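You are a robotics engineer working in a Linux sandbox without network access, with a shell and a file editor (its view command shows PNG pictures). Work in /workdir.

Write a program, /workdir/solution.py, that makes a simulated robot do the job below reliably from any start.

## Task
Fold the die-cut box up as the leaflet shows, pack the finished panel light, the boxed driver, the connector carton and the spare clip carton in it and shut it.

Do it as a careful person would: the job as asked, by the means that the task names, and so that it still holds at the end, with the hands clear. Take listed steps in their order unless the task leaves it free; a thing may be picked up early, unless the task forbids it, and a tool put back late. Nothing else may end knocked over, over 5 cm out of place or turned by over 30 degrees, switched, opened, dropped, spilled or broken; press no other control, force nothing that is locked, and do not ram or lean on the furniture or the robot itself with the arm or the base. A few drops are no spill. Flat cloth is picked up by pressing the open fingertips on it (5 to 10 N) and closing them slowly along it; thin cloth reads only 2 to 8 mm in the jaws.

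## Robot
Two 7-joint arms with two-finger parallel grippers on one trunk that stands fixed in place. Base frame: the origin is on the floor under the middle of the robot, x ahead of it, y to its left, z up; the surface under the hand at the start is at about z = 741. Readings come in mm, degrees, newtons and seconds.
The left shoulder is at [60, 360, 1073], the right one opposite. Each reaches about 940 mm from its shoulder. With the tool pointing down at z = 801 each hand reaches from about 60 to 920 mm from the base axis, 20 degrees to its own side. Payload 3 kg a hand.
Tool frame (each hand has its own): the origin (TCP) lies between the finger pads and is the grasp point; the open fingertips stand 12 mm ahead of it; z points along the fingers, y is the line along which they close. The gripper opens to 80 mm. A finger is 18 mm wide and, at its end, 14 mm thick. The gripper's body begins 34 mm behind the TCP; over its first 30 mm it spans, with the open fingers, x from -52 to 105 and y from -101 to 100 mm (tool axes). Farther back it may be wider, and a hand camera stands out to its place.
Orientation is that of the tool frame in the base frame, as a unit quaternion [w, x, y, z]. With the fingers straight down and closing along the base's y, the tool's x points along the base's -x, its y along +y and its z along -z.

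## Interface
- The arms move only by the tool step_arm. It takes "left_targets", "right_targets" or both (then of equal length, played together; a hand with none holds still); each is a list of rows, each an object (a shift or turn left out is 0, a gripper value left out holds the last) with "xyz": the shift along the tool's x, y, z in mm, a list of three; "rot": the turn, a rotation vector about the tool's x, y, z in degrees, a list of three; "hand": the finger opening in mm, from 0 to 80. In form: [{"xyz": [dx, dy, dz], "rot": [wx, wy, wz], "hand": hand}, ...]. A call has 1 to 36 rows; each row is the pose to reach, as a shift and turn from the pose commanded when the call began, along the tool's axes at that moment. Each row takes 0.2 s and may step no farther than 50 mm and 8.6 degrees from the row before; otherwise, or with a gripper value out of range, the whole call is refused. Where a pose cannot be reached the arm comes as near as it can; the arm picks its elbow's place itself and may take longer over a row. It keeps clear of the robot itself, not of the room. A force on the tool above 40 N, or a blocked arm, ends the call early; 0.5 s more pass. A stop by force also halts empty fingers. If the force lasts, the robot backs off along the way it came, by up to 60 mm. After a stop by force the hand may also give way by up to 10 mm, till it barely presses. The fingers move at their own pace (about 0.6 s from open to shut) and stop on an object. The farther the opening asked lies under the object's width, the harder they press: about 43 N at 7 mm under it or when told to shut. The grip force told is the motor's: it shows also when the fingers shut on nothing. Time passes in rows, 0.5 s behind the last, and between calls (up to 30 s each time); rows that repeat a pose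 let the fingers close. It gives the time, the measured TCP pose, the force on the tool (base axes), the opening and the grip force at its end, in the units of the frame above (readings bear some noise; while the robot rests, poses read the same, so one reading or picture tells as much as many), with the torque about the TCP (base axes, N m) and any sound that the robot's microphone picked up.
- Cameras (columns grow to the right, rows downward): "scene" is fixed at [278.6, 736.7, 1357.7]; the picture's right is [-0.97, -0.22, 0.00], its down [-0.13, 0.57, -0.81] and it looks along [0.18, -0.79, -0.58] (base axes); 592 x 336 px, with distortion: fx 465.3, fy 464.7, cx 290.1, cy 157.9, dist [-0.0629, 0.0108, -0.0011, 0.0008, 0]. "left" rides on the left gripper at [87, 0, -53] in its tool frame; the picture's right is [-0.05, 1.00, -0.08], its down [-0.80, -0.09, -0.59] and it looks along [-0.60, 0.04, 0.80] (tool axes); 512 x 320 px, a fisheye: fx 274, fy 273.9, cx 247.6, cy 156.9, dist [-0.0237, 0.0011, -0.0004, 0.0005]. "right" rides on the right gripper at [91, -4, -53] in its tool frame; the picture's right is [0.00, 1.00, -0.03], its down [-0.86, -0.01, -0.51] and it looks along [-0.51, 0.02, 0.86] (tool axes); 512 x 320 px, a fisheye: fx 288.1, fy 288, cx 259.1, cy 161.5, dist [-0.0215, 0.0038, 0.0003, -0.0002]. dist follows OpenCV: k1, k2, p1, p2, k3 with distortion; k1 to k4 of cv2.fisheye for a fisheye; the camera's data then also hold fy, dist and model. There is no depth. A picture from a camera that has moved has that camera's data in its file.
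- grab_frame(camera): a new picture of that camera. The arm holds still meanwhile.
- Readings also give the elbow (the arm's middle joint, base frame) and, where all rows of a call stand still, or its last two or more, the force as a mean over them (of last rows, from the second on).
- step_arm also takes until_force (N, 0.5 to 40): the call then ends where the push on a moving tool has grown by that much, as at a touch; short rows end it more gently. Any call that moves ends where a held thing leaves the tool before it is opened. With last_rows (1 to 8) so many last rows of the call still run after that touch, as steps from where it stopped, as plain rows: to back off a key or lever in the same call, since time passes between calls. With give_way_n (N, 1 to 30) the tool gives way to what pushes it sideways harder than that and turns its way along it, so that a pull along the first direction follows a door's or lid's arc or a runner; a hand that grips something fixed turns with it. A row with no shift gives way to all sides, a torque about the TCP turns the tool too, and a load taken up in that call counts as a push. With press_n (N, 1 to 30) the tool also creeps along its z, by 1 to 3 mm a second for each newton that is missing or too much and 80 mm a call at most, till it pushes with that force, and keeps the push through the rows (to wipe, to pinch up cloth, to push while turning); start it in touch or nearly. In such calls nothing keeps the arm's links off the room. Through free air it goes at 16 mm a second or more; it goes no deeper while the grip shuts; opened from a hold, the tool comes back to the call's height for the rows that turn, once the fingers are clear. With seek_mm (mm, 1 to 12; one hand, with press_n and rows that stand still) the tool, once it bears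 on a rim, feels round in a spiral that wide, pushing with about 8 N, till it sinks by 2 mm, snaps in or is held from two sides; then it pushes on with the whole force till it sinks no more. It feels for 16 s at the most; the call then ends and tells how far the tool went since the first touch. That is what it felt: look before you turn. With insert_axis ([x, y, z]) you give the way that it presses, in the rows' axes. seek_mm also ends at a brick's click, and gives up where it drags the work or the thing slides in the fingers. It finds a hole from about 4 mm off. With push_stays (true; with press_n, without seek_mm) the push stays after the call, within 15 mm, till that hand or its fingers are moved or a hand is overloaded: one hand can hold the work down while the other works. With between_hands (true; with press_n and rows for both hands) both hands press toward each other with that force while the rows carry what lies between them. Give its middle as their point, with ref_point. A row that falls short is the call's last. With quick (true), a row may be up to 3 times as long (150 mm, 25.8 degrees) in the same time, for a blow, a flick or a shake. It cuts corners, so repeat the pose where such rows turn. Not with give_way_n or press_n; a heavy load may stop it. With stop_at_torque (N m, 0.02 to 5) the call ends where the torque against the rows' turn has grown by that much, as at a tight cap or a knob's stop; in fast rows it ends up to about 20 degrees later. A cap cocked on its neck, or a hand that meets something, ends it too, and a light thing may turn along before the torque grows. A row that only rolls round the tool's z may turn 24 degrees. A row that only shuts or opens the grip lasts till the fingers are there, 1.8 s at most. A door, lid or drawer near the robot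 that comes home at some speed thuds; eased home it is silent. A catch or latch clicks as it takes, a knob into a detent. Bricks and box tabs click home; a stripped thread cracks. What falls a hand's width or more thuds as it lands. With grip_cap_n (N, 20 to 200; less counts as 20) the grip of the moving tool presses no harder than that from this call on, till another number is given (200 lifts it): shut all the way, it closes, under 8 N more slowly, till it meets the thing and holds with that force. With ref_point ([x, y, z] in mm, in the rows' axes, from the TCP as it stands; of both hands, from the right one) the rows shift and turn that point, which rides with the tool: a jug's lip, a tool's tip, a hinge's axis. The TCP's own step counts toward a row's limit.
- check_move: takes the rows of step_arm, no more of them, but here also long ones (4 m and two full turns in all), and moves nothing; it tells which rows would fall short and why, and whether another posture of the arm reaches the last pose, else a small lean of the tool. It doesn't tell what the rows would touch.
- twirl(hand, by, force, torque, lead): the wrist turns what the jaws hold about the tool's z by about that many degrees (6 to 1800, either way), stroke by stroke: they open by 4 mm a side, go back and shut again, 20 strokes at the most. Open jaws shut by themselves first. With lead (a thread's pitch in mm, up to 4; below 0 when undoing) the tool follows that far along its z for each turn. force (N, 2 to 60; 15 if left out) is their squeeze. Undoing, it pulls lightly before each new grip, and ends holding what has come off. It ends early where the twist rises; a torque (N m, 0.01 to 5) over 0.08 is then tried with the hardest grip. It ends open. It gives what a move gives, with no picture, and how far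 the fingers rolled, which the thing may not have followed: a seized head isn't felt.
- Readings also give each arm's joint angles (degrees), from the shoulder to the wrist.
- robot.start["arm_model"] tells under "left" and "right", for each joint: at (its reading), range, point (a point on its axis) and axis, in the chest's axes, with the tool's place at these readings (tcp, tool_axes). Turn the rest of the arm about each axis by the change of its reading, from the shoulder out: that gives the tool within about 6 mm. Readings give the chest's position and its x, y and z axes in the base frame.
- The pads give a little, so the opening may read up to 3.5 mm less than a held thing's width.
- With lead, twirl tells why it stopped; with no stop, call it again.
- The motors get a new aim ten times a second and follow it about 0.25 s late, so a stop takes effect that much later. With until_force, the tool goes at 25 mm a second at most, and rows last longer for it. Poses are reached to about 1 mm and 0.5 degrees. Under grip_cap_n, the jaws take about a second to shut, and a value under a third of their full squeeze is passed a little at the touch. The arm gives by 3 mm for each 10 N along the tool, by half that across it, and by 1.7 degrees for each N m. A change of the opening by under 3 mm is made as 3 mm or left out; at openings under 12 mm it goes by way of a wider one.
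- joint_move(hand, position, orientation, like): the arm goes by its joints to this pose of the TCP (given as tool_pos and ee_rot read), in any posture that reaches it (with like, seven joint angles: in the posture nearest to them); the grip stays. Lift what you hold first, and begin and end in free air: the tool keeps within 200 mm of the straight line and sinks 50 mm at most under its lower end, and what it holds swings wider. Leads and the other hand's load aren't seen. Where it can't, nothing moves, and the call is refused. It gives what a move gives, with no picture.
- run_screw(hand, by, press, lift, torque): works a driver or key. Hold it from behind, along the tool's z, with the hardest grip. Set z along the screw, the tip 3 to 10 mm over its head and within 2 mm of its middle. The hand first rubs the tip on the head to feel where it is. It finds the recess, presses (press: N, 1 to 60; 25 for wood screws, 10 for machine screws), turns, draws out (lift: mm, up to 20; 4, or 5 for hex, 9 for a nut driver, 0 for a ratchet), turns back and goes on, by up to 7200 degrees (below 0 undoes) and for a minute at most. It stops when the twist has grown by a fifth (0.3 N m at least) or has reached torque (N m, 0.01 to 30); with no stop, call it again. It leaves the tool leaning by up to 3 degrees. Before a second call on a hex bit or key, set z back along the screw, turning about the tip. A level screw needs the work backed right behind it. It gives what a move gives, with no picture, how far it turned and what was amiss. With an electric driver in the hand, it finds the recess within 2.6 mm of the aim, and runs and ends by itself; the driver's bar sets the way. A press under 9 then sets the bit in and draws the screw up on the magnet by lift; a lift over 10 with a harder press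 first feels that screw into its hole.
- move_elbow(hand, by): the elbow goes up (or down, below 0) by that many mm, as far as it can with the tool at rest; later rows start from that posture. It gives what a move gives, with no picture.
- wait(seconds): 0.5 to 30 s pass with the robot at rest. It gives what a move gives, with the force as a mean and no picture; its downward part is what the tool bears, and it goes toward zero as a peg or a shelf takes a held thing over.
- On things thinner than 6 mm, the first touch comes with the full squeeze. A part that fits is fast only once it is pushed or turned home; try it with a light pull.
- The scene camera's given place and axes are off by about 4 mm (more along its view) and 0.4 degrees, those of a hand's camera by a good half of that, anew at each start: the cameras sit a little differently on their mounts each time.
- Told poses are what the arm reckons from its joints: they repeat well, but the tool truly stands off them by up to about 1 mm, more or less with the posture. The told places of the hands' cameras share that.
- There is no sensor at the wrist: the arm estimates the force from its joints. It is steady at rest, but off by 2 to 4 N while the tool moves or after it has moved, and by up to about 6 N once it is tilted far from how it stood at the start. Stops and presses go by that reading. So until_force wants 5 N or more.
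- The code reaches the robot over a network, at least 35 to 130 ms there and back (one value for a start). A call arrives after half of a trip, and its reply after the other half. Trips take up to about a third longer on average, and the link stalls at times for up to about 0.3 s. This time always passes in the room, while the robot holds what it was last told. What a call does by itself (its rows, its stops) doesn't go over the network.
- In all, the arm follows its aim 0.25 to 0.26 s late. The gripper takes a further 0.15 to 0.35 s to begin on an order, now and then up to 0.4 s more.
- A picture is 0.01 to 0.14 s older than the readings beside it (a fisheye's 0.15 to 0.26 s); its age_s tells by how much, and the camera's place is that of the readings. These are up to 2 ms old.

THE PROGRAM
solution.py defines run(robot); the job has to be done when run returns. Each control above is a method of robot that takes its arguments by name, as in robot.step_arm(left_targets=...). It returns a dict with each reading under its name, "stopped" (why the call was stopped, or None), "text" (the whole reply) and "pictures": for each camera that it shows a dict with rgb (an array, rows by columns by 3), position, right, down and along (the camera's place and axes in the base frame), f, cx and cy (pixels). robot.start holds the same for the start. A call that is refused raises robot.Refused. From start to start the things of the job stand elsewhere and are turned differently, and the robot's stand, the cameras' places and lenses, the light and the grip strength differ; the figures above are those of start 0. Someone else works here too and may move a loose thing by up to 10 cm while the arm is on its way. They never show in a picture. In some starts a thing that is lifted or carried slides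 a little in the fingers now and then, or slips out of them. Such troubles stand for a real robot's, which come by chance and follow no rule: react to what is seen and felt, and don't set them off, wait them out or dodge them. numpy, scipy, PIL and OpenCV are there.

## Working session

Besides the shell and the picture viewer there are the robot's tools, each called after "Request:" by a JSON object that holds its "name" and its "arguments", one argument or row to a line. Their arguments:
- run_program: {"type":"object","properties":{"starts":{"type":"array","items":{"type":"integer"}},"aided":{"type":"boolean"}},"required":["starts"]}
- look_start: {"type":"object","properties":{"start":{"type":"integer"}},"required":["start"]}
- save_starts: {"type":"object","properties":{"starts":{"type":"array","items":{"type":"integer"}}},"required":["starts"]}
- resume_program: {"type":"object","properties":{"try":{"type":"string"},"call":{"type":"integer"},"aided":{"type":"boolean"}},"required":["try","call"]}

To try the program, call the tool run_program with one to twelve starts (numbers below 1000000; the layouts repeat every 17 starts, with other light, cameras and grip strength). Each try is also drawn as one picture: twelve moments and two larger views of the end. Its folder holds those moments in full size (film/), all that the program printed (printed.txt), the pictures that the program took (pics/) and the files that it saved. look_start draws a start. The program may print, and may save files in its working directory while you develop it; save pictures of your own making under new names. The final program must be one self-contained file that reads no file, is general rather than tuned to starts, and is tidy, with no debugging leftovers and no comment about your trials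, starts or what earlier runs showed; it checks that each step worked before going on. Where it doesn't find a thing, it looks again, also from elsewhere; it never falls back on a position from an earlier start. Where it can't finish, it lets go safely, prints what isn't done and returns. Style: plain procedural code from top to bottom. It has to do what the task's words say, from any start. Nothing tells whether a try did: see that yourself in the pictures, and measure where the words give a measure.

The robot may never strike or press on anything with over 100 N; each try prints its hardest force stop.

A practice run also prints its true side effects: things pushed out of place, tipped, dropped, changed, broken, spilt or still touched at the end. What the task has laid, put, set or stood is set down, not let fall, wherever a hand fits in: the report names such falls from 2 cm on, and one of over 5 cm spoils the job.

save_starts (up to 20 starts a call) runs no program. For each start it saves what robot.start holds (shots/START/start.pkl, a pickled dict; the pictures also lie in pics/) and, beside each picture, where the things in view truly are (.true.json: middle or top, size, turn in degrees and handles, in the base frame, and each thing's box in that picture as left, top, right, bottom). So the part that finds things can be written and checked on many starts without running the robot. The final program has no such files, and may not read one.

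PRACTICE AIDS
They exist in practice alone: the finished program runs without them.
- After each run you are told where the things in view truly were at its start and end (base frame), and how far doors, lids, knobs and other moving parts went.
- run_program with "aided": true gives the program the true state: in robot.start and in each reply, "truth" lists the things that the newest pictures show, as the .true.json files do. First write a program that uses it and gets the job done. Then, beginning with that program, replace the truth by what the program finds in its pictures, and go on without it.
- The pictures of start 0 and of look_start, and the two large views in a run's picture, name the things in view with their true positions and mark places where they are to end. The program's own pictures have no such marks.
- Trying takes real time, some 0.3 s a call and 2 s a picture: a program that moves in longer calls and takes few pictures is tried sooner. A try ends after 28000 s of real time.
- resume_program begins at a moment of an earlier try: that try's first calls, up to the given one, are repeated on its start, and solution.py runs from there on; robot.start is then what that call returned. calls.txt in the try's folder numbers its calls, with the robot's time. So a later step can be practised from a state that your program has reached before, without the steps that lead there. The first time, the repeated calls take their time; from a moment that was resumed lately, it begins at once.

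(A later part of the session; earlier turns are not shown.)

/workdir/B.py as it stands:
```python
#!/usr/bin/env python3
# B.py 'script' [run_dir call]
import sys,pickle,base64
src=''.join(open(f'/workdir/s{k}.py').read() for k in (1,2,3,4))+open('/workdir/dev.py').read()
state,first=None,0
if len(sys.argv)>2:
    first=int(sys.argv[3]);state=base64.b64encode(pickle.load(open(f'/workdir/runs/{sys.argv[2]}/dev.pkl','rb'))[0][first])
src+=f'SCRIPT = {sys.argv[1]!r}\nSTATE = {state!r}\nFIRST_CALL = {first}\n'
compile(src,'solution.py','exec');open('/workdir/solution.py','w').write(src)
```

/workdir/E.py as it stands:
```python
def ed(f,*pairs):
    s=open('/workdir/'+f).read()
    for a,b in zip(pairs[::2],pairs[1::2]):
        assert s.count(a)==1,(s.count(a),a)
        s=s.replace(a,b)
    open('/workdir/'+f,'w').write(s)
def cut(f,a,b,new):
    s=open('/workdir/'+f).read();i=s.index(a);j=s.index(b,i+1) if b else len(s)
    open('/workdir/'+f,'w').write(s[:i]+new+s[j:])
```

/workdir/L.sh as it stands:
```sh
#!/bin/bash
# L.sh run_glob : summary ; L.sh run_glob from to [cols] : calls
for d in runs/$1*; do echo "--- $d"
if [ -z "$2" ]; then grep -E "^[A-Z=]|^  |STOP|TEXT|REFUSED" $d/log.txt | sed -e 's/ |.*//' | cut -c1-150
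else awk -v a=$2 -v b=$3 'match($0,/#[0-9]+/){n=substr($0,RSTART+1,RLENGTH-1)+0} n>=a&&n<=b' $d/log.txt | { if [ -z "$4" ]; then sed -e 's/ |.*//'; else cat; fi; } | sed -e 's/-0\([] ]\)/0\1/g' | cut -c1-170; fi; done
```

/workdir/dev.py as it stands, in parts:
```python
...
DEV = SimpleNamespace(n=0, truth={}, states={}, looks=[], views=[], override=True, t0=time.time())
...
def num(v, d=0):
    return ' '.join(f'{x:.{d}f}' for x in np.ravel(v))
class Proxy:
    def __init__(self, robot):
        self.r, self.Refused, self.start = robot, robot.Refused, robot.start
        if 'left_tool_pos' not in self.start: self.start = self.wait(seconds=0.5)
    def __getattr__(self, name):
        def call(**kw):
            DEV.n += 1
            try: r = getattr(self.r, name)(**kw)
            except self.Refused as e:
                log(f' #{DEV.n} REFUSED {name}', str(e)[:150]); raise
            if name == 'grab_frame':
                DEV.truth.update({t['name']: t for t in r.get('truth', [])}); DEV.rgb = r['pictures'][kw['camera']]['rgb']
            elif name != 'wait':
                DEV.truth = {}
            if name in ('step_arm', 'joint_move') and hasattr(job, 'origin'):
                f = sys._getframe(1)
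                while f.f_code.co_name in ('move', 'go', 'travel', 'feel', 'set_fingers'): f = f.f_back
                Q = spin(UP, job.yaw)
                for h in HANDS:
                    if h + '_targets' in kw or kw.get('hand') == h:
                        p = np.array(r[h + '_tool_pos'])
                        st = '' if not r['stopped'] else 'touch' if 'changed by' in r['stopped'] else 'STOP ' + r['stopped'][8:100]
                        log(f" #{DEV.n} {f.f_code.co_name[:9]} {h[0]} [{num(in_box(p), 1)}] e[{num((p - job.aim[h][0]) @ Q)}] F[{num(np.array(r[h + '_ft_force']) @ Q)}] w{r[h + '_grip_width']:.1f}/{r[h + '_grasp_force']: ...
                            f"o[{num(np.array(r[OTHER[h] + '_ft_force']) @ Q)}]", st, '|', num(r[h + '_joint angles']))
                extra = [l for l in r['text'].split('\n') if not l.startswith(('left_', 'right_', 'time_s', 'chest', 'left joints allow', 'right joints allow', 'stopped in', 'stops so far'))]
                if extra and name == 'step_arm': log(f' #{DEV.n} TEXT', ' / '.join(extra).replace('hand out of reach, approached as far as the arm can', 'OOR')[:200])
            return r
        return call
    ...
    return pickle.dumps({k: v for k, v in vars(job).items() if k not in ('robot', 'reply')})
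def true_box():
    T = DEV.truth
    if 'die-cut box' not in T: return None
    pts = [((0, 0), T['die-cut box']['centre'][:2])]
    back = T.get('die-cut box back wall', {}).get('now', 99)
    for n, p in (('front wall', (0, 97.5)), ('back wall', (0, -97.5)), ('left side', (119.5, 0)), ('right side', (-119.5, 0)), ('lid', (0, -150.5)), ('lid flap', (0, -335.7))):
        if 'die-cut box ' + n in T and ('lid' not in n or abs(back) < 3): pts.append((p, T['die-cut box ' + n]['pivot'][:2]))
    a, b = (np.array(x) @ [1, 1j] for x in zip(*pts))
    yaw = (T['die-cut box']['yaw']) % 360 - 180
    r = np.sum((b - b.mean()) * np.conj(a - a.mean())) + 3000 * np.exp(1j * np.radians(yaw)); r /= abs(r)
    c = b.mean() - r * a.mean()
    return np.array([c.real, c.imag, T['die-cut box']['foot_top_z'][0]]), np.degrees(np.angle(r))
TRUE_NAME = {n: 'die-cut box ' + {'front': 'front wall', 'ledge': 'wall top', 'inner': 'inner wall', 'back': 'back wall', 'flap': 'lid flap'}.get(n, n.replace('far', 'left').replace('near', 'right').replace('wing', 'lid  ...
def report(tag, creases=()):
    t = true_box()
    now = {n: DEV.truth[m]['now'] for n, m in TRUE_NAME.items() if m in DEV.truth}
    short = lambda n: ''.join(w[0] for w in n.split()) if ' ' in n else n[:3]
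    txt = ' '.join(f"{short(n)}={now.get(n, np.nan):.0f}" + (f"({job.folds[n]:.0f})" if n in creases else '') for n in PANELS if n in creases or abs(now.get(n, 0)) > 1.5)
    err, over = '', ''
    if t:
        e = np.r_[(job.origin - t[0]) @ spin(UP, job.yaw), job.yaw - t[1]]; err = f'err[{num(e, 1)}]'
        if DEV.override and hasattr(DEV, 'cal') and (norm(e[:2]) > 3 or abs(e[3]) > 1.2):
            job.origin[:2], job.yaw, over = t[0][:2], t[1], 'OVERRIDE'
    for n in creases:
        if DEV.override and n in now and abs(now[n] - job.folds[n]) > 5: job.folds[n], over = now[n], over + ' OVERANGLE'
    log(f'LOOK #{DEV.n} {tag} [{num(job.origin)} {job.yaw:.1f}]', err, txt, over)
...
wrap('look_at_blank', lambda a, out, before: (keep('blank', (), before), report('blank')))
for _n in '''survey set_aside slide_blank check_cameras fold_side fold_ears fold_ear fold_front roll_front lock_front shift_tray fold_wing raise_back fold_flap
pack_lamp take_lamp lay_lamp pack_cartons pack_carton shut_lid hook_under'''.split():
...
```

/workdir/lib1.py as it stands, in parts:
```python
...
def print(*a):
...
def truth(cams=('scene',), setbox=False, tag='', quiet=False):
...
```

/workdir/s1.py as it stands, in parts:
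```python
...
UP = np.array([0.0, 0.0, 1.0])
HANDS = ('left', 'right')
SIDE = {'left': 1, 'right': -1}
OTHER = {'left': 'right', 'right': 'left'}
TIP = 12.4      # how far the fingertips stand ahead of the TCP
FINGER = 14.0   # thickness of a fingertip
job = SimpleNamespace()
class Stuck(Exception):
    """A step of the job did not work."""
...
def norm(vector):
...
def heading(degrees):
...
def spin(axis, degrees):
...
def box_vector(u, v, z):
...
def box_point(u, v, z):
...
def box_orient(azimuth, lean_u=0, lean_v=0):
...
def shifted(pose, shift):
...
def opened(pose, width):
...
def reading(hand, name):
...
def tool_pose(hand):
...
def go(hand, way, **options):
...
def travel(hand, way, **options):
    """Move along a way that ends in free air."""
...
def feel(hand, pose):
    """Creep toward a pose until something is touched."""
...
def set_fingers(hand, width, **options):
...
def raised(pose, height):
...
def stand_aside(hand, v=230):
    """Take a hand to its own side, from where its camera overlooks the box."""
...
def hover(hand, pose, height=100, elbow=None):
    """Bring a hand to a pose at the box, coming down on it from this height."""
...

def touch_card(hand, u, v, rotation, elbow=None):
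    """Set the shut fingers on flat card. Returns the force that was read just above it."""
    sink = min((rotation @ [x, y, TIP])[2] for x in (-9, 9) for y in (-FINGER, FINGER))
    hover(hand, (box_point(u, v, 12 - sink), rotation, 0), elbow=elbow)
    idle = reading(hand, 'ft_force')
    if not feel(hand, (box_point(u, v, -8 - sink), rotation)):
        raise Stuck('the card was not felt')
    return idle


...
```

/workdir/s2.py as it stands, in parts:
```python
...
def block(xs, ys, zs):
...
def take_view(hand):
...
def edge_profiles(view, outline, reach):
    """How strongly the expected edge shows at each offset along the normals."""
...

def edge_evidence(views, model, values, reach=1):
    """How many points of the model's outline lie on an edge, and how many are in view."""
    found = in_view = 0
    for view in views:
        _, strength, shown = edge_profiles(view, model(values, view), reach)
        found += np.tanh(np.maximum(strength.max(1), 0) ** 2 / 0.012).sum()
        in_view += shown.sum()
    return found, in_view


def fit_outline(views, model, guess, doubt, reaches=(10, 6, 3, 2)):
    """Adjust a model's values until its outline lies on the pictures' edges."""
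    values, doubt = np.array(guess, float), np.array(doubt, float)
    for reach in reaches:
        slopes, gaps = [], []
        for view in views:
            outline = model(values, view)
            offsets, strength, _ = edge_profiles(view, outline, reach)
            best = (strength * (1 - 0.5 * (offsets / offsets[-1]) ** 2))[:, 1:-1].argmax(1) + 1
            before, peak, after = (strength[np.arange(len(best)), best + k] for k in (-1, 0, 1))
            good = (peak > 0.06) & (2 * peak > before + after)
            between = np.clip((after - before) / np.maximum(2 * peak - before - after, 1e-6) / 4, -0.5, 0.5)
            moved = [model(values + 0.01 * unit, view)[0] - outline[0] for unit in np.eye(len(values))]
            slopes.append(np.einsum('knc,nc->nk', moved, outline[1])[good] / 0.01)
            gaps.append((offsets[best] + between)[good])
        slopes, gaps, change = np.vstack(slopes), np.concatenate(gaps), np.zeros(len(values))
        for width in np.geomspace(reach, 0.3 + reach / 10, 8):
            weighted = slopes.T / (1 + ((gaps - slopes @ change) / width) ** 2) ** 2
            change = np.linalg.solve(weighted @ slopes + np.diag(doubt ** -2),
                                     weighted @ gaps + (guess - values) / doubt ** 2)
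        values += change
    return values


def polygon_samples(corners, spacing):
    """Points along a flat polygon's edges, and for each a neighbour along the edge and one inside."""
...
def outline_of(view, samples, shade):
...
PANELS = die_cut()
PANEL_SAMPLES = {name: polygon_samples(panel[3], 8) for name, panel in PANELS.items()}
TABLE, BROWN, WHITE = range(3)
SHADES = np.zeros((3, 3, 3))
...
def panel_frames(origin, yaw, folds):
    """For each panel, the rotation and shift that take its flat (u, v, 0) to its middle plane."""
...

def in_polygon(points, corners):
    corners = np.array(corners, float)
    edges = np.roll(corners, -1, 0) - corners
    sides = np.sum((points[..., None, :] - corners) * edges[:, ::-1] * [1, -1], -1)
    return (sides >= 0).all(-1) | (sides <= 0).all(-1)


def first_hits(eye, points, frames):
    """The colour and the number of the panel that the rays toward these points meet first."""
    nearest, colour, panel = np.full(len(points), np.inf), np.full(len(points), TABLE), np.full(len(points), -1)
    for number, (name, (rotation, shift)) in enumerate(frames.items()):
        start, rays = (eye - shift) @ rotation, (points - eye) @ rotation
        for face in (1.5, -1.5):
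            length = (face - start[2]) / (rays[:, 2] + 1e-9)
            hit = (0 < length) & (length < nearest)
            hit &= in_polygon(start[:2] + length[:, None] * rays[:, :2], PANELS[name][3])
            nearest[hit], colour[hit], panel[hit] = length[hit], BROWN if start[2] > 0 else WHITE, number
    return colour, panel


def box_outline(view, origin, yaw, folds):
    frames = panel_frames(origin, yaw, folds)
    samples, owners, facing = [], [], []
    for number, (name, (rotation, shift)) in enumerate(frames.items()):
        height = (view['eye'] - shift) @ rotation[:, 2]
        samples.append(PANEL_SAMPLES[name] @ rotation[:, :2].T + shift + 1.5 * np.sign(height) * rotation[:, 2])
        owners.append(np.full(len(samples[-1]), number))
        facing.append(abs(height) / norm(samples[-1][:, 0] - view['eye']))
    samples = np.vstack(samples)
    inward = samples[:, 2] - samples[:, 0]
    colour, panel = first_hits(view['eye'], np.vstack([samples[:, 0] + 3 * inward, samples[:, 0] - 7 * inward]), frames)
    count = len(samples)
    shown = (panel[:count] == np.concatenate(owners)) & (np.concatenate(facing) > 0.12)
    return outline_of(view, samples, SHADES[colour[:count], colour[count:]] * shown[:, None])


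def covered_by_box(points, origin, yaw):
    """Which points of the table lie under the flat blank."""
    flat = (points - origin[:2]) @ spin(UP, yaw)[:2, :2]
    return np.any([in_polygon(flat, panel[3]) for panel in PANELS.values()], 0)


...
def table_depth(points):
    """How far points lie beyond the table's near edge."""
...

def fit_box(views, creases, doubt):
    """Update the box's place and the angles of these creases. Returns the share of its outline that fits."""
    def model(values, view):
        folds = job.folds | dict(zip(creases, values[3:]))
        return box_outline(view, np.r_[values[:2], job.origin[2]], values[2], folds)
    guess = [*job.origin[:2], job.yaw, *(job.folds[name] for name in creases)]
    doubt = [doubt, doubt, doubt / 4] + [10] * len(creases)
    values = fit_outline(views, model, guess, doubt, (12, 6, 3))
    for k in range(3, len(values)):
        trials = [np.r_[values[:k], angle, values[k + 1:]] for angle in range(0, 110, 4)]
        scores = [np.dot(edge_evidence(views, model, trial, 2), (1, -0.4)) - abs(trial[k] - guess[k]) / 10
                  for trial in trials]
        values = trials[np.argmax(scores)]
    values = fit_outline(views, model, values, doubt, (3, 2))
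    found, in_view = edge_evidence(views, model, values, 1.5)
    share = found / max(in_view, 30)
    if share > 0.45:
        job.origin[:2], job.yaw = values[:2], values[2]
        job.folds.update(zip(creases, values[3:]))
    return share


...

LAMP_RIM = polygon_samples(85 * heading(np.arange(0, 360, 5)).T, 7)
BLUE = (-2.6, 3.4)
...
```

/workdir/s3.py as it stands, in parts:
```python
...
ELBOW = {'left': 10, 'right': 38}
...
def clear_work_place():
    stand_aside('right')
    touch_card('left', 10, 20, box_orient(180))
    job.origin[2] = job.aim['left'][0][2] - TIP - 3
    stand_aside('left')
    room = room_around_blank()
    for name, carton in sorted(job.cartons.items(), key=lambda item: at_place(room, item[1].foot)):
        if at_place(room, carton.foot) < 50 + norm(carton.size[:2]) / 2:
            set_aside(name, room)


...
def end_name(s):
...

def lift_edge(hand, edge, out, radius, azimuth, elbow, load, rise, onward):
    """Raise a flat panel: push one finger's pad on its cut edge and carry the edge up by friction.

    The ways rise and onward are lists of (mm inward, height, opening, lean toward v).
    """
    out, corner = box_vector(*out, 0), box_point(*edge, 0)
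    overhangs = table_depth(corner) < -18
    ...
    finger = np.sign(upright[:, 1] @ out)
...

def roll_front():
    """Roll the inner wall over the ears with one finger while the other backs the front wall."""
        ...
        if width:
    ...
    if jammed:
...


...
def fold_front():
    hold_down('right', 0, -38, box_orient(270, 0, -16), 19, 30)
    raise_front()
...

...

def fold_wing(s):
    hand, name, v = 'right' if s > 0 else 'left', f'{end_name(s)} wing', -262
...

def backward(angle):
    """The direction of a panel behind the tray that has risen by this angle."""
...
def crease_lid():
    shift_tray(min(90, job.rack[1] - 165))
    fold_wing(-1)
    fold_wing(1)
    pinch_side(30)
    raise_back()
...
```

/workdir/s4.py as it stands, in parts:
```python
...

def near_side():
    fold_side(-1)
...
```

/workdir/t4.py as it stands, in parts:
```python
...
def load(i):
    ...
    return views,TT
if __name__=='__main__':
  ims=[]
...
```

```bash
cd /workdir && ./L.sh 070; ./L.sh 070 278 320; ./L.sh 070 244 254
```

```text
--- runs/070_start0
== #215 fold_ear -1 1 t=438 real=482
LOOK #228 l 0.91 [449 -5 741 -11.7] err[0.0 -1.1 -0.3 -0.1] fbe=-6 ns=82(81) nfe=91(90) nbe=-8 
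LOOK #239 lr 0.80 [450 -4 741 -11.2] err[0.6 0.2 -0.3 0.3] ffe=93 fbe=-6 
== #243 fold_ear 1 -1 t=484 real=552
LOOK #255 r 0.68 [449 -4 741 -11.6] err[-2.4 -3.4 -0.3 1.4] fs=74(72) ffe=93 fbe=79(80) ns=82 nfe=91 OVERRIDE
== #255 fold_ear -1 -1 t=511 real=599
LOOK #268 r 0.69 [450 -5 741 -12.5] err[1.3 -0.8 -0.3 -0.9] fs=74 ffe=93 ns=76(76) nfe=91 nbe=78(79) 
LOOK #279 lr 0.81 [449 -4 741 -11.3] err[-0.2 -0.2 -0.3 0.2] ffe=93 fbe=79 
== #279 fold_front t=554 real=670
 #291 lift_edge l [0.7 174.5 16.7] e[1 26 -46] F[3 -1 1] w59.6/0.1 o[-0 -1 -3] STOP in row 4 (right hand): the force on the tool passed its limit at 4
 #303 raise_fro l [-0.3 150.1 47.0] e[-0 -2 2] F[1 3 2] w2.8/43.0 o[-2 -2 -2] STOP in row 14 (right hand): the force on the tool passed its limit at 4
LOOK #307 l 0.45 [450 -26 741 -10.8] err[2.8 21.5 -0.3 -1.3] fro=24 led=34 inn=6 fs=74 ffe=92 fbe=78 ns=76 nfe=90 nbe=77 OVERRIDE
== #307 roll_front t=616 real=771
 #317 stand_asi r [-6.4 -16.9 48.4] e[-2 118 -77] F[0 -4 -2] w0.0/0.1 o[-4 4 6] STOP in row 3 (left hand): the force on the tool passed its limit at 4
FAIL Stuck('the right hand met something') travel:145 < stand_aside:222 < roll_front:1046 < fold_front:1078 < rest:1532
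LOOK #320 end [450 -26 741 -10.8] err[-3.4 5.1 -0.3 0.3] fro=10 led=117 inn=11 fs=74 ffe=92 fbe=78 ns=76 nfe=90 nbe=77 
  end finished  [2 373 89] yaw 7 tilt 92
  end boxed dri [221 -381 11] yaw 169 tilt 0
  end connector [12 -469 10] yaw 62 tilt 0
  end spare cli [131 -452 10] yaw -82 tilt 0
--- runs/070_start0
LOOK #279 lr 0.81 [449 -4 741 -11.3] err[-0.2 -0.2 -0.3 0.2] ffe=93 fbe=79 
== #279 fold_front t=554 real=670
 #280 hover r [0.2 -37.4 100.4] e[0 1 0] F[0 -1 -2] w31.9/0.0 o[0 1 2] 
 #281 set_elbow r [0.8 -37.8 100.1] e[1 0 0] F[-1 0 -2] w0.0/0.0 o[-1 2 0] 
 #282 hover r [-0.9 -36.5 27.4] e[-1 1 1] F[-1 -1 -4] w0.0/0.0 o[-1 2 0] 
 #283 touch_car r [-0.4 -37.6 17.2] e[0 0 11] F[-1 -1 -2] w0.0/0.6 o[-1 2 0] touch
 #284 hold_down r [0.2 -36.4 16.7] e[1 1 0] F[-4 -4 13] w0.0/0.5 o[-1 2 0] 
 #285 hover l [-0.1 186.5 89.6] e[0 1 0] F[-1 1 1] w59.6/0.1 o[-5 -5 17] 
 #286 hover l [-0.1 186.9 22.3] e[0 1 0] F[-1 0 -1] w59.6/0.1 o[-5 -5 16] 
 #287 lift_edge l [-0.7 186.0 15.3] e[-1 0 6] F[0 2 0] w59.6/0.1 o[-4 -4 16] touch
 #288 lift_edge l [0.6 179.4 14.8] e[1 5 0] F[2 15 1] w61.0/6.2 o[-4 -5 16] 
 #289 lift_edge l [0.4 177.5 14.6] e[0 4 0] F[1 14 2] w61.0/6.0 o[-4 -8 15] 
 #290 lift_edge l [0.6 177.2 14.6] e[1 6 0] F[-1 17 3] w61.3/7.7 o[-4 -8 15] 
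 #291 lift_edge l [0.7 174.5 16.7] e[1 26 -46] F[3 -1 1] w59.6/0.1 o[0 -1 -3] STOP in row 4 (right hand): the force on the tool passed its limit at 43 N (the readings are
 #292 lift_edge l [-0.7 185.4 16.7] e[-1 0 0] F[0 2 1] w59.6/0.0 o[0 -1 -3] 
 #293 keep_hold r [-0.1 -37.6 22.0] e[0 0 0] F[0 -1 -3] w0.0/0.0 o[0 2 1] 
 #294 keep_hold r [-0.4 -38.0 17.1] e[0 0 6] F[-1 -1 -2] w0.0/0.2 o[0 2 1] touch
 #295 keep_hold r [0.5 -36.2 16.8] e[1 2 0] F[-2 -5 15] w0.0/0.3 o[-1 2 0] 
 #296 lift_edge l [-1.1 174.2 15.0] e[-1 2 0] F[0 6 1] w60.2/2.6 o[-2 -5 15] 
 #297 lift_edge l [-1.1 172.4 14.9] e[-1 4 0] F[1 11 0] w60.8/5.0 o[-3 -8 15] 
 #298 lift_edge l [-0.7 169.1 14.9] e[-1 4 0] F[1 13 1] w61.0/6.5 o[-3 -8 12] 
 #299 lift_edge l [-0.4 166.8 14.7] e[0 6 0] F[-1 16 1] w61.3/7.3 o[-4 -10 13] 
 #300 lift_edge l [-0.2 164.9 14.8] e[0 6 0] F[2 17 1] w61.3/8.0 o[-4 -10 13] 
 #301 lift_edge l [-0.3 137.9 63.7] e[0 2 1] F[-1 8 4] w60.5/3.7 o[-3 -10 13] 
 #302 lift_edge l [-0.7 171.1 49.1] e[-1 0 0] F[1 -2 1] w59.6/0.0 o[-3 -9 13] 
 #303 raise_fro l [-0.3 150.1 47.0] e[0 -2 2] F[1 3 2] w2.8/43.0 o[-2 -2 -2] STOP in row 14 (right hand): the force on the tool passed its limit at 44 N (the readings are
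 #304 raise_fro l [-0.0 98.6 90.0] e[0 2 -2] F[0 5 0] w2.8/42.7 o[-2 -4 3] 
 #305 raise_fro l [0.3 132.8 124.8] e[0 0 -1] F[-1 0 1] w39.8/0.0 o[-2 0 -3] 
LOOK #307 l 0.45 [450 -26 741 -10.8] err[2.8 21.5 -0.3 -1.3] fro=24 led=34 inn=6 fs=74 ffe=92 fbe=78 ns=76 nfe=90 nbe=77 OVERRIDE
== #307 roll_front t=616 real=771
 #308 keep_hold r [-5.4 -15.8 22.0] e[0 0 0] F[-2 -1 -3] w0.0/0.0 o[0 1 1] 
 #309 keep_hold r [-5.7 -15.9 17.0] e[0 0 6] F[-3 -1 -2] w0.0/0.1 o[0 1 1] touch
 #310 keep_hold r [-4.3 -13.7 16.7] e[1 2 0] F[-4 -6 15] w0.0/0.2 o[0 1 1] 
 #311 hover l [-0.4 206.4 125.2] e[0 -1 0] F[0 0 -1] w30.0/0.0 o[-4 -7 15] 
 #312 hover l [0.1 207.5 96.1] e[0 0 1] F[0 1 1] w30.0/0.0 o[-4 -6 15] 
 #313 roll_fron l [0.1 109.4 81.1] e[0 0 3] F[-1 2 10] w55.7/0.1 o[-3 -5 13] 
 #314 roll_fron l [0.3 97.9 70.2] e[0 0 2] F[0 2 5] w36.4/0.0 o[-3 -6 14] 
 #315 roll_fron l [0.6 84.9 64.2] e[1 0 1] F[-1 2 2] w39.2/0.1 o[-3 -5 14] 
 #316 roll_fron l [0.6 84.4 62.2] e[1 -1 1] F[2 1 5] w39.2/0.1 o[-3 -6 15] 
 #317 stand_asi r [-6.4 -16.9 48.4] e[-2 118 -77] F[0 -4 -2] w0.0/0.1 o[-4 4 6] STOP in row 3 (left hand): the force on the tool passed its limit at 40 N (the readings ar
FAIL Stuck('the right hand met something') travel:145 < stand_aside:222 < roll_front:1046 < fold_front:1078 < rest:1532
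LOOK #320 end [450 -26 741 -10.8] err[-3.4 5.1 -0.3 0.3] fro=10 led=117 inn=11 fs=74 ffe=92 fbe=78 ns=76 nfe=90 nbe=77 
  end finished  [2 373 89] yaw 7 tilt 92
  end boxed dri [221 -381 11] yaw 169 tilt 0
  end connector [12 -469 10] yaw 62 tilt 0
  end spare cli [131 -452 10] yaw -82 tilt 0
--- runs/070_start0
 #244 hover r [127.1 -132.0 95.3] e[0 0 0] F[-1 -1 -2] w56.0/0.0 o[-7 2 16] 
 #245 hover r [127.6 -131.8 41.6] e[0 1 0] F[-1 -1 -2] w56.0/0.1 o[-7 3 16] 
 #246 fold_ear r [121.7 -132.3 41.4] e[0 0 0] F[-3 -1 -2] w5.9/0.6 o[-7 3 16] 
 #247 fold_ear r [88.2 -113.7 43.1] e[-1 0 0] F[0 1 -1] w5.9/0.1 o[-7 3 16] 
 #248 fold_ear r [88.0 -113.8 87.9] e[-1 -1 0] F[1 1 -2] w30.0/0.0 o[-6 3 15] 
 #249 hover r [118.6 -146.0 85.0] e[1 0 0] F[-1 0 -2] w56.0/0.1 o[-6 3 15] 
 #250 hover r [117.8 -146.3 36.2] e[0 0 0] F[0 1 -2] w56.0/0.2 o[-7 2 16] 
 #251 fold_ear r [118.0 -69.6 36.0] e[0 0 0] F[-2 -2 -2] w56.0/0.2 o[-6 2 15] 
 #252 fold_ear r [119.6 -68.0 36.1] e[1 0 0] F[-3 -1 -3] w32.2/0.1 o[-6 3 15] 
 #253 fold_ear r [118.7 -115.3 109.6] e[0 0 0] F[1 0 -3] w80.1/0.0 o[-6 3 15] 
```

```bash
cd /workdir && cat > off.py <<'EOF'
import pickle,zlib,sys,time,glob
exec(''.join(open(f'/workdir/s{k}.py').read() for k in (1,2,3,4)))
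_d=open('/workdir/dev.py').read()
exec(_d[:_d.index('def log')]+_d[_d.index('def num'):_d.index('class Proxy')]+_d[_d.index('def true_box'):_d.index('def report')])
def looks(run,kind='look'):
    for L in pickle.load(open(f'{run}/dev.pkl','rb'))[1]:
        if L['kind']!=kind: continue
        vars(job).update(pickle.loads(zlib.decompress(L['state'])));DEV.truth=L['truth']
        L['views']=[dict(v,rgb=cv2.GaussianBlur(cv2.imdecode(v['rgb'],1).astype(np.float32),(0,0),0.7),free=cv2.imdecode(v['free'],0).astype(np.float32)) for v in L['views']]
        yield L
def draw(v,outline=None,K=1.0):
    im=cv2.resize((v['rgb']*(0.6+0.4*v['free'][...,None])).astype(np.uint8)[...,::-1],None,fx=K,fy=K).copy()
    o=outline or box_outline(v,job.origin,job.yaw,job.folds)
    _,s,shown=edge_profiles(v,o,1.5)
    for p,k in zip(o[0][shown],s.max(1)[shown]): cv2.circle(im,tuple(np.round(p*K).astype(int)),1,(0,255,0) if k>0.08 else (0,0,255),-1)
    return im
def sheet(ims,cols):
    ims=ims+[ims[0]*0]*(-len(ims)%cols)
    cv2.imwrite('/workdir/v/a.png',np.vstack([np.hstack(ims[k:k+cols]) for k in range(0,len(ims),cols)]))
if __name__=='__main__':
    ims=[]
    for a in sys.argv[1:]:
        r,ns=a.split(':');ns=list(map(int,ns.split(',')))
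        for L in looks(glob.glob(f'runs/{r}*')[0]):
            if L['n'] in ns:
                fit_box(L['views'],L['args'][1:],8);ims+=[draw(v) for v in L['views']]
    sheet(ims,3)
EOF
python3 off.py 069:134,145,177,199,215 070:255,307,268
```

```text
(no output)
```

View /workdir/v/a.png

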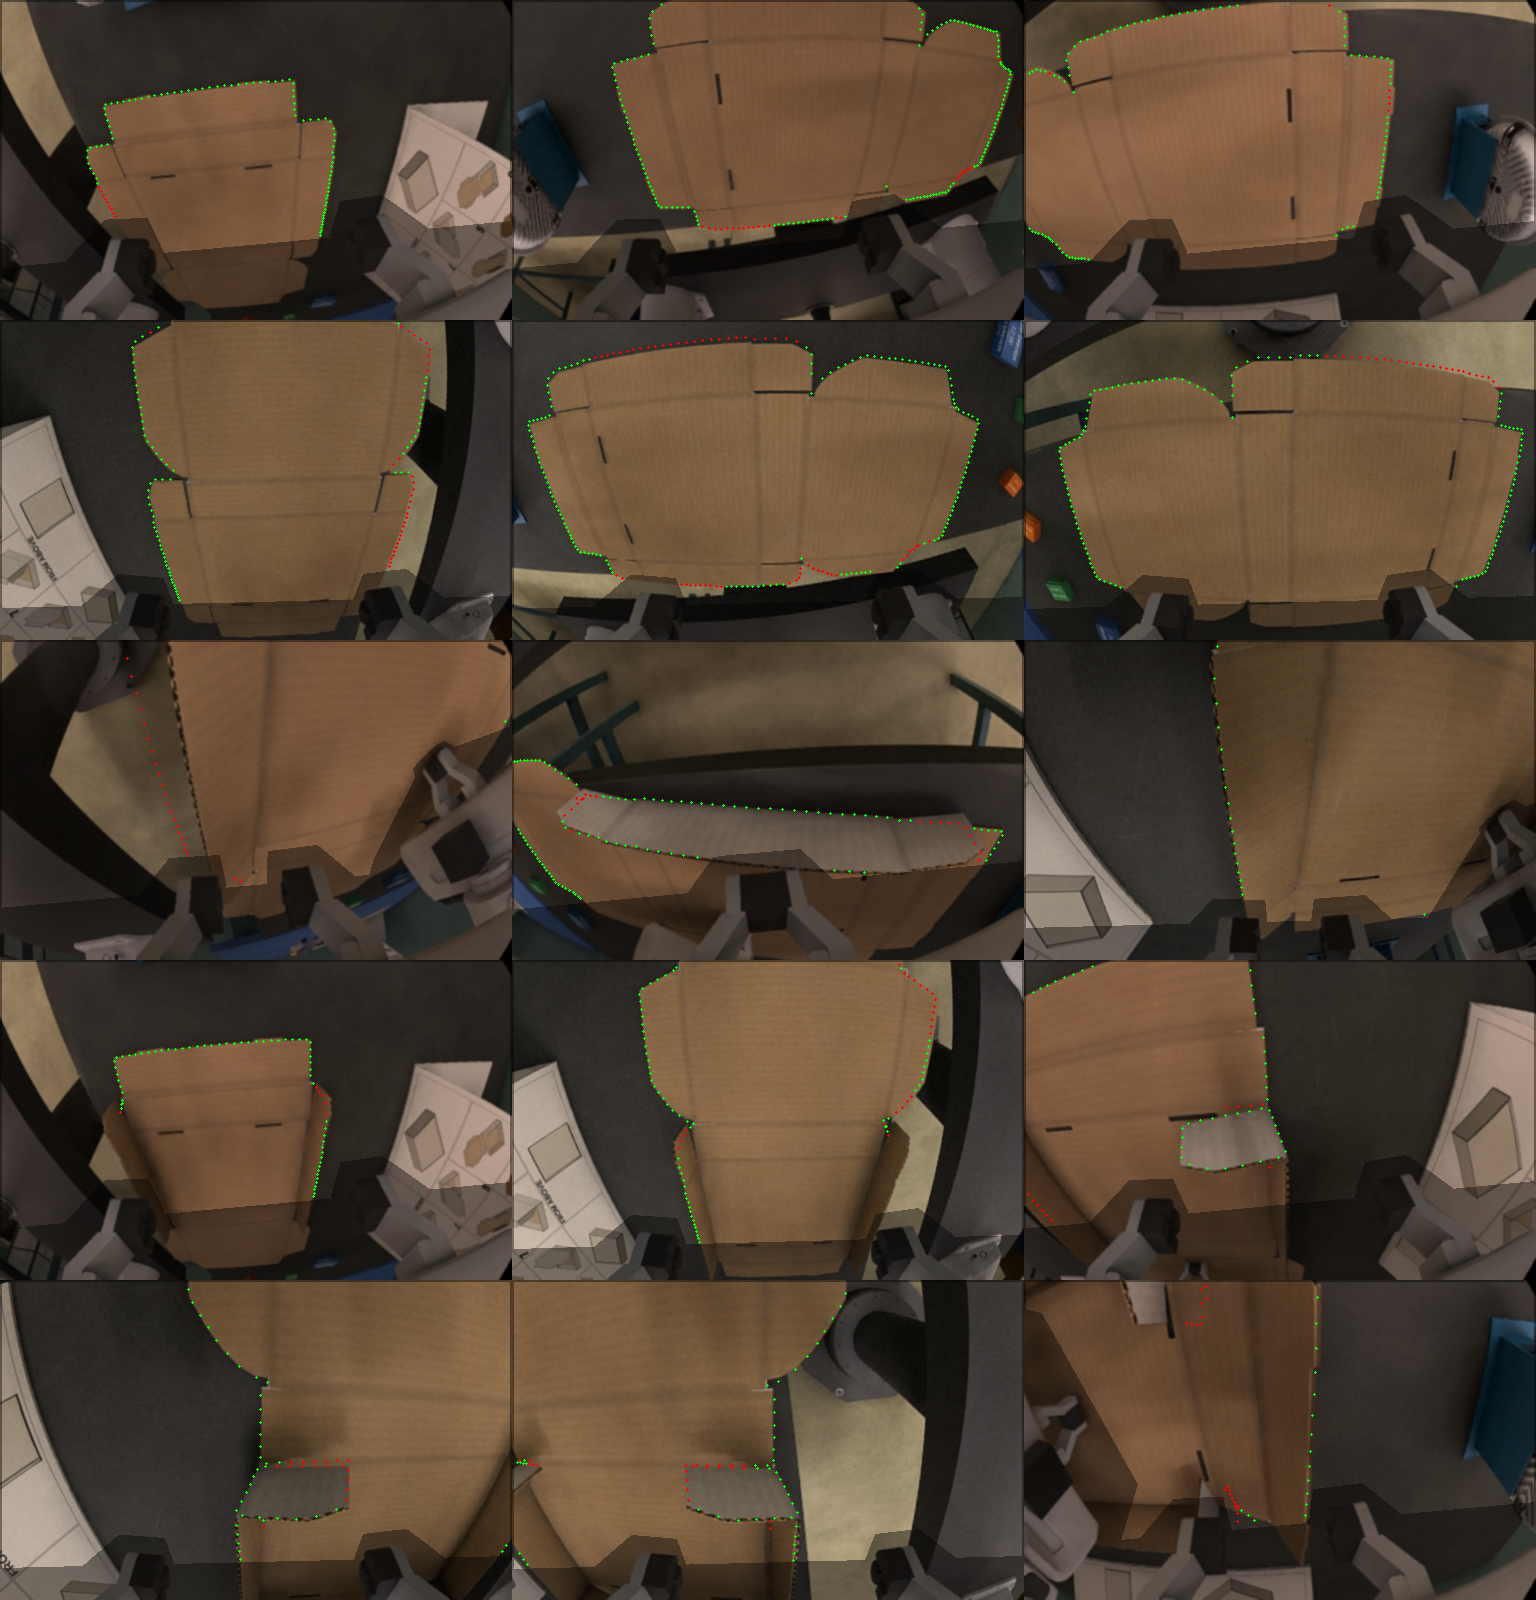

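```bash
cd /workdir && python3 - <<'EOF'
from E import *
cut('s2.py','def in_polygon','def covered_by_box','''def in_polygon(points, corners):
    corners = np.array(corners, float)
    normals = (np.roll(corners, -1, 0) - corners)[:, ::-1] * [1, -1]
    sides = points @ normals.T > np.sum(corners * normals, 1)
    return sides.all(-1) | ~sides.any(-1)


def first_hits(eye, points, frames):
    """The colour and the number of the panel that the rays toward these points meet first."""
    nearest, colour, panel = np.full(len(points), np.inf), np.full(len(points), TABLE), np.full(len(points), -1)
    for number, (name, (rotation, shift)) in enumerate(frames.items()):
        start, rays = (eye - shift) @ rotation, (points - eye) @ rotation
        length = (1.5 * np.sign(start[2]) - start[2]) / (rays[:, 2] + 1e-9)
        hit = (0 < length) & (length < nearest) & in_polygon(start[:2] + length[:, None] * rays[:, :2], PANELS[name][3])
        nearest[hit], colour[hit], panel[hit] = length[hit], BROWN if start[2] > 0 else WHITE, number
    return colour, panel


def box_edges(view, origin, yaw, folds):
    """Points along the edges of the box's panels and slots, and their shades as this view shows them."""
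    frames = panel_frames(origin, yaw, folds)
    samples, owners, facing = [], [], []
    for number, (name, (rotation, shift)) in enumerate(frames.items()):
        height = (view['eye'] - shift) @ rotation[:, 2]
        samples.append(PANEL_SAMPLES[name] @ rotation[:, :2].T + shift + 1.5 * np.sign(height) * rotation[:, 2])
        owners.append(np.full(len(samples[-1]), number))
        facing.append(abs(height) / norm(samples[-1][:, 0] - view['eye']))
    samples = np.vstack(samples)
    slots = SLOT_SAMPLES @ spin(UP, yaw)[:, :2].T + origin + 3 * UP
    inward = samples[:, 2] - samples[:, 0]
    probes = np.vstack([samples[:, 0] + 3 * inward, samples[:, 0] - 7 * inward, slots[:, 0]])
    (inside, outside, _), (panel, _, over_slot) = (np.split(part, [len(samples), 2 * len(samples)])
                                                   for part in first_hits(view['eye'], probes, frames))
    shown = (panel == np.concatenate(owners)) & (np.concatenate(facing) > 0.12)
    shades = [SHADES[inside, outside] * shown[:, None], -SHADES[BROWN, TABLE] * (over_slot == 0)[:, None]]
    return np.vstack([samples, slots]), np.vstack(shades)


def box_outline(view, origin, yaw, folds):
    return outline_of(view, *box_edges(view, origin, yaw, folds))


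''')
ed('s2.py',"TABLE, BROWN, WHITE = range(3)","SLOT_SAMPLES = np.vstack([polygon_samples([(u, 88.5), (u + 37, 88.5), (u + 37, 93), (u, 93)], 2.2) for u in (-84, 47)])\nTABLE, BROWN, WHITE = range(3)")
cut('s2.py','def fit_box','LAMP_RIM','''def search_box(views, spread):
    """The box's rough place (x, y, yaw) within this many mm of where it was."""
    edges = [box_edges(view, job.origin, job.yaw, job.folds) for view in views]
    edges = [(samples[shades.any(1)][::2] - job.origin, shades[shades.any(1)][::2]) for samples, shades in edges]
    steps = np.arange(-spread, spread + 1, 8)
    scores = []
    for x, y, turn in block(steps, steps, np.arange(-(spread // 24), spread // 24 + 1) * 3):
        score = -0.1 * norm([x, y, 4 * turn])
        for view, (samples, shades) in zip(views, edges):
            outline = outline_of(view, samples @ spin(UP, turn).T + job.origin + [x, y, 0], shades)
            score += edge_count(view, outline, 4)[0]
        scores.append((score, job.origin[0] + x, job.origin[1] + y, job.yaw + turn))
    return max(scores)[1:]


def fit_box(views, creases, spread):
    """Update the box's place and the angles of these creases. Returns the share of its outline that fits."""
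    def model(values, view):
        folds = job.folds | dict(zip(creases, values[3:]))
        return box_outline(view, np.r_[values[:2], job.origin[2]], values[2], folds)
    guess = [*search_box(views, spread), *(job.folds[name] for name in creases)]
    doubt = [5, 5, 2] + [10] * len(creases)
    values = fit_outline(views, model, guess, doubt, (9, 5, 3))
    for k in range(3, len(values)):
        trials = [np.r_[values[:k], angle, values[k + 1:]] for angle in range(0, 110, 4)]
        scores = [np.dot(edge_evidence(views, model, trial, 2), (1, -0.4)) - abs(trial[k] - guess[k]) / 10
                  for trial in trials]
        values = trials[np.argmax(scores)]
    values = fit_outline(views, model, values, doubt, (3, 2))
    found, in_view = edge_evidence(views, model, values, 1.5)
    share = found / max(in_view, 30)
    if share > 0.5:
        job.origin[:2], job.yaw = values[:2], values[2]
        job.folds.update(zip(creases, values[3:]))
    return share


def look(hands, *creases):
    """Measure anew where the box stands and how far these creases are folded."""
    views = [take_view(hand) for hand in hands]
    if fit_box(views, creases, 24) <= 0.5 and fit_box(views, creases, 112) <= 0.5:
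        raise Stuck('the box is not where or how it should be')
    return views


''')
cut('s2.py','def edge_evidence','def fit_outline','''def edge_count(view, outline, reach):
    """How many points of the outline lie on an edge, and how many are in view."""
    _, strength, shown = edge_profiles(view, outline, reach)
    return np.tanh(np.maximum(strength.max(1), 0) ** 2 / 0.012).sum(), shown.sum()


def edge_evidence(views, model, values, reach=1):
    return np.sum([edge_count(view, model(values, view), reach) for view in views], 0)


''')
EOF
cat > t7.py <<'EOF'
from off import *
for r in sorted(glob.glob('runs/'+sys.argv[1]+'*')):
  for L in looks(r):
    V=L['views'][-len(L['args'][0]):];t0=time.time();cr=L['args'][1:]
    s=fit_box(V,cr,24);t=true_box()
    print(r[5:],L['n'],''.join(v['hand'][0] for v in V),f'{s:.2f}',t and num(np.r_[((job.origin-t[0])@spin(UP,job.yaw))[:2],job.yaw-t[1]],1),[(n,round(job.folds[n]),DEV.truth.get(TRUE_NAME[n],{}).get('now')) for n in cr],f'{time.time()-t0:.1f}s')
EOF
python3 t7.py 069; python3 t7.py 070
```

```text
069_start0 134 l 1.00 2.6 -0.4 -0.1 [('near side', 38, 41.0)] 0.3s
069_start0 145 l 0.84 -0.2 2.3 -0.6 [('near side', 84, 83.5)] 0.3s
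069_start0 157 lr 0.86 -0.8 0.3 -0.0 [('near side', 70, None)] 0.5s
069_start0 177 r 1.00 0.6 -0.2 -0.2 [('far side', 40, 39.3)] 0.3s
069_start0 188 r 0.83 -0.5 0.6 0.0 [('far side', 83, 82.9)] 0.3s
069_start0 199 lr 0.78 1.2 1.0 0.3 [('far side', 82, None)] 0.5s
069_start0 215 l 0.93 0.8 -0.2 -0.1 [('far front ear', 93, 92.7), ('far side', 81, 81.4)] 0.4s
070_start0 228 l 0.95 0.0 -0.0 -0.1 [('near front ear', 92, 90.9), ('near side', 81, 81.7)] 0.4s
070_start0 239 lr 0.84 0.7 0.6 0.3 [] 0.3s
070_start0 255 r 0.69 -1.9 -2.9 1.2 [('far back ear', 80, 79.3), ('far side', 73, 74.2)] 0.4s
070_start0 268 r 0.68 1.1 1.2 -0.7 [('near back ear', 73, 78.0), ('near side', 75, 76.3)] 0.4s
070_start0 279 lr 0.85 -0.2 0.6 0.2 [] 0.3s
070_start0 307 l 0.93 0.3 1.4 -0.0 [] 0.1s
```

```bash
cd /workdir && python3 - <<'EOF'
from E import *
cut('s1.py','def touch_card',None,'''def on_card(u, v, rotation, height):
    """The pose with the shut fingers' lowest corner at this height."""
    sink = min((rotation @ [x, y, TIP])[2] for x in (-9, 9) for y in (-FINGER, FINGER))
    return box_point(u, v, height - sink), rotation, 0


def touch_card(hand, u, v, rotation, height=100, elbow=None):
    """Set the shut fingers on flat card. Returns the force that was read above it."""
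    hover(hand, on_card(u, v, rotation, height), height, elbow)
    idle = reading(hand, 'ft_force')
    travel(hand, [on_card(u, v, rotation, 14)], step=25)
    idle = (idle + reading(hand, 'ft_force')) / 2
    if not feel(hand, on_card(u, v, rotation, -10)):
        raise Stuck('the card was not felt')
    return idle


def hold_down(hand, u, v, rotation, newtons, height=100, elbow=None):
    idle = touch_card(hand, u, v, rotation, height, elbow)
    job.hold = idle, hand, u, v, rotation, newtons
    go(hand, [job.aim[hand]] * 12, press_n=float(newtons - idle @ rotation[:, 2]), push_stays=True)


def keep_holding():
    """Take hold anew if the holding hand has eased off or the card has slid under it."""
    idle, hand, u, v, rotation, newtons = job.hold
    slid = norm((tool_pose(hand)[0] - on_card(u, v, rotation, 0)[0])[:2])
    if (reading(hand, 'ft_force') - idle)[2] < 0.6 * newtons or slid > 10:
        job.aim[hand] = tool_pose(hand)
        hold_down(hand, u, v, rotation, newtons, 30)
''')
ed('s3.py',"""    touch_card('left', 10, 20, box_orient(180))""","""    touch_card('left', 10, 20, box_orient(180))""")
cut('s3.py','def lift_edge','def roll_front','''def overlook(hand, u, v, rotation, *creases):
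    """Look down on the box with one hand while the other holds it."""
    travel(hand, [raised(job.aim[hand], 100), (box_point(u, v, 165), rotation, 80)])
    look([hand], *creases)


def lift_edge(hand, edge, out, radius, azimuth, load, rise, onward):
    """Raise a flat panel: push one finger's pad on its cut edge and carry the edge up by friction.

    The ways rise and onward are lists of (mm inward, height, opening, lean toward v).
    Returns whether the edge came along.
    """
    out, corner = box_vector(*out, 0), box_point(*edge, 0)
    overhangs = table_depth(corner) < -18
    upright = spin(np.cross(UP, out), 10 if overhangs else 3) @ box_orient(azimuth)
    finger = np.sign(upright[:, 1] @ out)

    def at(inward, height, width=60, lean=0):
        rotation = spin(box_vector(-1, 0, 0), lean) @ upright
        return corner - out * inward + height * UP - rotation @ [0, finger * width / 2, TIP], rotation, width
    hover(hand, at(-6, 8), 90, ELBOW[hand])
    if feel(hand, at(-6, -5)):
        corner[2] += job.aim[hand][0][2] - at(0, 0)[0][2]
    elif overhangs:
        corner[2], load = corner[2] - 4, 4.5
    push = 4
    stopped = go(hand, [at(-6, -0.7), at(push, -0.7)], step=1.4)
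    while not stopped and reading(hand, 'grasp_force') < load and reading(hand, 'ft_force') @ out < 25 and push < 25:
        push += min(4, 1.2 * (load + 0.6 - reading(hand, 'grasp_force')))
        stopped = go(hand, [at(push, -0.7)], step=1.4)
    arc = [at(push + radius - np.sqrt(radius ** 2 - z ** 2), z) for z in (0.5, *range(2, 23, 2), 25)]
    stopped = stopped or go(hand, arc + [at(push - 3 + x, z) for x, z in rise], step=4)
    lifted = not stopped and reading(hand, 'grasp_force') > 1.2
    if not lifted or go(hand, [at(push - 4 + x, *rest) for x, *rest in onward], step=8):
        go(hand, [at(-6, 34)], step=10)
    return lifted


def overfold(hand, s, crease, width, rotation, tops):
    """Push a raised side or wing far over with the shut fingers, so that it springs back to upright."""
    def at(angle):
        cosine, sine = heading(angle)
        radius = width if angle < 90 else width - 13
        height = max(1.5 + radius * sine - 1.5 * cosine - (13 + 10 * cosine if angle < 90 else 0), 4)
        return box_point(crease[0] + s * (radius * cosine + 1.5 * sine + 9), crease[1], height + TIP), rotation, 0
    travel(hand, [raised(at(20), 90)])
    travel(hand, [at(20)], step=20)
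    way = [at(angle) for angle in (35, 45, 55, 65)]
    for top in tops:
        angles = (*np.linspace(80, top - 15, 6), top - 11, top - 8, top - 5, top - 2, top)
        if go(hand, way + [at(angle) for angle in angles]):
            break
        way = [at(125), at(105)]
    go(hand, [at(125), at(105), at(80), at(65)])


def stand_up(panel, s, crease, width, load, rounds, enough):
    """Fold a side or wing (s = 1: the far one, -1: the near one) until it stands by itself."""
    hand, holder = ('right', 'left')[::s]
    name, (u, v), rotation = f'{end_name(s)} {panel}', crease, box_orient(270 + 90 * s, 0, -14 * s)
    rise = [(14, 0.62 * width), (0.46 * width, 0.72 * width)]
    onward = [(0.67 * width, 0.75 * width, 44, -9 * s), (1.57 * width - 31, 0.78 * width, 28, -16 * s),
              (10, 0.67 * width, 24, -16 * s), (-5, width, 24, -16 * s)]
    hold_down(holder, -46 * s, v + 34 * s, box_orient(270 - 90 * s, -15 * s, 13 * s), 21, elbow=ELBOW[holder])
    for attempt in range(9):
        keep_holding()
        if job.folds[name] > 26:
            overfold(hand, s, (u * s, v - 13 * s), width, rotation, rounds.pop(0))
            job.folds[name] = 83
        elif lift_edge(hand, ((u + width) * s, v), (s, 0), width, 180 + 90 * s, min(load + 0.7 * attempt, 10), rise, onward):
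            job.folds[name] = 40
        overlook(hand, 125 * s, v - 13 * s, rotation, name)
        if job.folds[name] > enough or not rounds:
            break
    if job.folds[name] < enough - 6:
        raise Stuck(f'the {name} does not stay up')
    for each in (hand, holder):
        stand_aside(each, max(230, SIDE[each] * v + 200))
    look(HANDS)


def fold_sides():
    for s in (-1, 1):
        rounds = [np.linspace(147, 154, 6) + 2 * s, np.array([154, 156]) + 2 * s, np.array([157, 159]) + 2 * s]
        stand_up('side', s, (119.5, -10 * s), 53.3, 6.3, rounds, 78)


def fold_ear(s, t):
    """Grip an ear and turn it in, then pinch it flat against its side so that it stays square."""
    hand, side = 'left' if t > 0 else 'right', f'{end_name(s)} side'
    name = f"{end_name(s)} {'front' if t > 0 else 'back'} ear"
    upright = box_orient(180 - 90 * t)
    leaning = box_orient(180 - 90 * t, 3 * s)
    crease = box_point(119.5 * s, 94.3 * t, 1.5) - 40 * leaning[:, 2]

    def turned(angle, width):
        turn = spin(-leaning[:, 2], angle * s * t)
        return crease + turn @ box_vector(0, 38 * t, 0), turn @ leaning, width

    def at(outer_pad, v, width):
        return box_point((outer_pad - width / 2) * s, v * t, 36), upright, width
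    keep_holding()
    hover(hand, shifted(turned(0, 56), box_vector(6 * s, 0, 0)), 95, 5)
    go(hand, [turned(0, 30), turned(0, 5), turned(0, 5)])
    go(hand, [turned(angle, 5) for angle in (*np.linspace(0, 120, 18), *np.linspace(120, 60, 10))])
    go(hand, [turned(60, 30)] * 3 + [shifted(turned(60, 30), 45 * UP)])
    for least in (8, 6):
        hover(hand, at(140, 146, 50), 85)
        way = [at(140, 110, 50), at(136, 70, 50), at(126, 68, 50)]
        for width in (40, 30, 22, 14, least):
            way += [opened(way[-1], width)] * 2 + [at(123, 68, width)]
        go(hand, way, step=12)
        go(hand, [at(123, 68, least), opened(way[-1], 14), at(127, 68, 14), opened(at(127, 68, 14), 50)] + [at(145, 70, 50)] * 2)
        go(hand, [at(145, 115, 50)], step=20)
        job.folds[name] = 88
        overlook(hand, 100 * s, 115 * t, upright, name, side)
        if job.folds[name] > 80:
            return
    raise Stuck(f'the {name} does not stay in')


def fold_ears():
    for t, holder, v in ((1, 'right', -170), (-1, 'left', 140)):
        hold_down(holder, 0, v, box_orient(180 + 90 * t), 15, elbow=8)
        fold_ear(1, t)
        fold_ear(-1, t)
        stand_aside(OTHER[holder])
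        stand_aside(holder)
        look(HANDS)


def crease_front():
    """Grip the raised inner wall and carry it round, so that the front wall folds up against the ears."""
    def at(angle, width):
        cosine, sine = heading(angle)
        return box_point(0, 97.5 + 55 * cosine, 45 + 47 * sine), box_orient(180, 0, angle / 15), width
    hover('left', (box_point(0, 176, 48), box_orient(180), 76))
    way = [(box_point(0, v, z), box_orient(180), 76) for v, z in ((176, 26), (160, 30))]
    go('left', way + [at(0, width) for width in (60, 36, 12, 0, 0, 0)], step=6, grip_cap_n=200)
    if 0.5 < reading('left', 'grip_width') < 8 and not go('left', [at(angle, 0) for angle in np.linspace(0, 91, 14)]):
        go('left', [at(angle, 0) for angle in np.linspace(90, 50, 6)])
        job.folds.update(front=42, ledge=33, inner=3)
    set_fingers('left', 40)
    go('left', [raised(job.aim['left'], 130)])


def raise_front():
    for attempt in range(8):
        keep_holding()
        if job.folds['front'] + job.folds['ledge'] > 20:
            crease_front()
        elif lift_edge('left', (0, 209), (0, 1), 80, 180, min(5.4 + 0.5 * attempt, 7.5), [(12, 35), (26, 47)],
                       [(42, 53), (52, 54), (30, 49), (10, 34), (-8, 34)]):
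            job.folds.update(ledge=33, inner=3)
        overlook('left', -40, 150, box_orient(180), 'front', 'ledge')
        if job.folds['front'] > 33:
            return
    raise Stuck('the front wall did not fold')


''')
ed('s3.py',"box_orient(270, 0, -16), 19, 30)","box_orient(270, 0, -16), 21, elbow=30)",
"""    fold_wing(-1)
    fold_wing(1)
""","""    stand_aside('right', 460)
    for s in (-1, 1):
        stand_up('wing', s, (115, -262), 42.5, 8.5, [[167], [171]], 81)
""")
cut('s3.py','def fold_wing','def backward','')
cut('s4.py','def near_side',None,'''STEPS = [survey, clear_work_place, slide_blank, check_cameras, fold_sides, fold_ears, fold_front, crease_lid,
         pack_lamp, pack_cartons, shut_lid]
''')
ed('dev.py','fold_side fold_ears','fold_sides stand_up crease_lid clear_work_place fold_ears')
EOF
./B.py "rest()"; ./L.sh 069 199 202
```

```text
--- runs/069_start0
LOOK #199 lr 0.81 [448 -4 741 -10.8] err[1.2 0.0 -0.3 0.3] fs=nan(82) ffe=-6 fbe=-6 
 #200 hover r [0.5 -169.2 100.2] e[0 1 0] F[-1 1 -2] w36.1/0.0 o[0 1 1] 
 #201 hover r [0.0 -170.6 23.6] e[0 -1 -1] F[0 1 0] w8.1/0.1 o[0 0 1] 
 #202 touch_car r [0.4 -170.2 15.2] e[0 0 11] F[0 1 1] w0.0/0.0 o[-1 0 1] touch
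```

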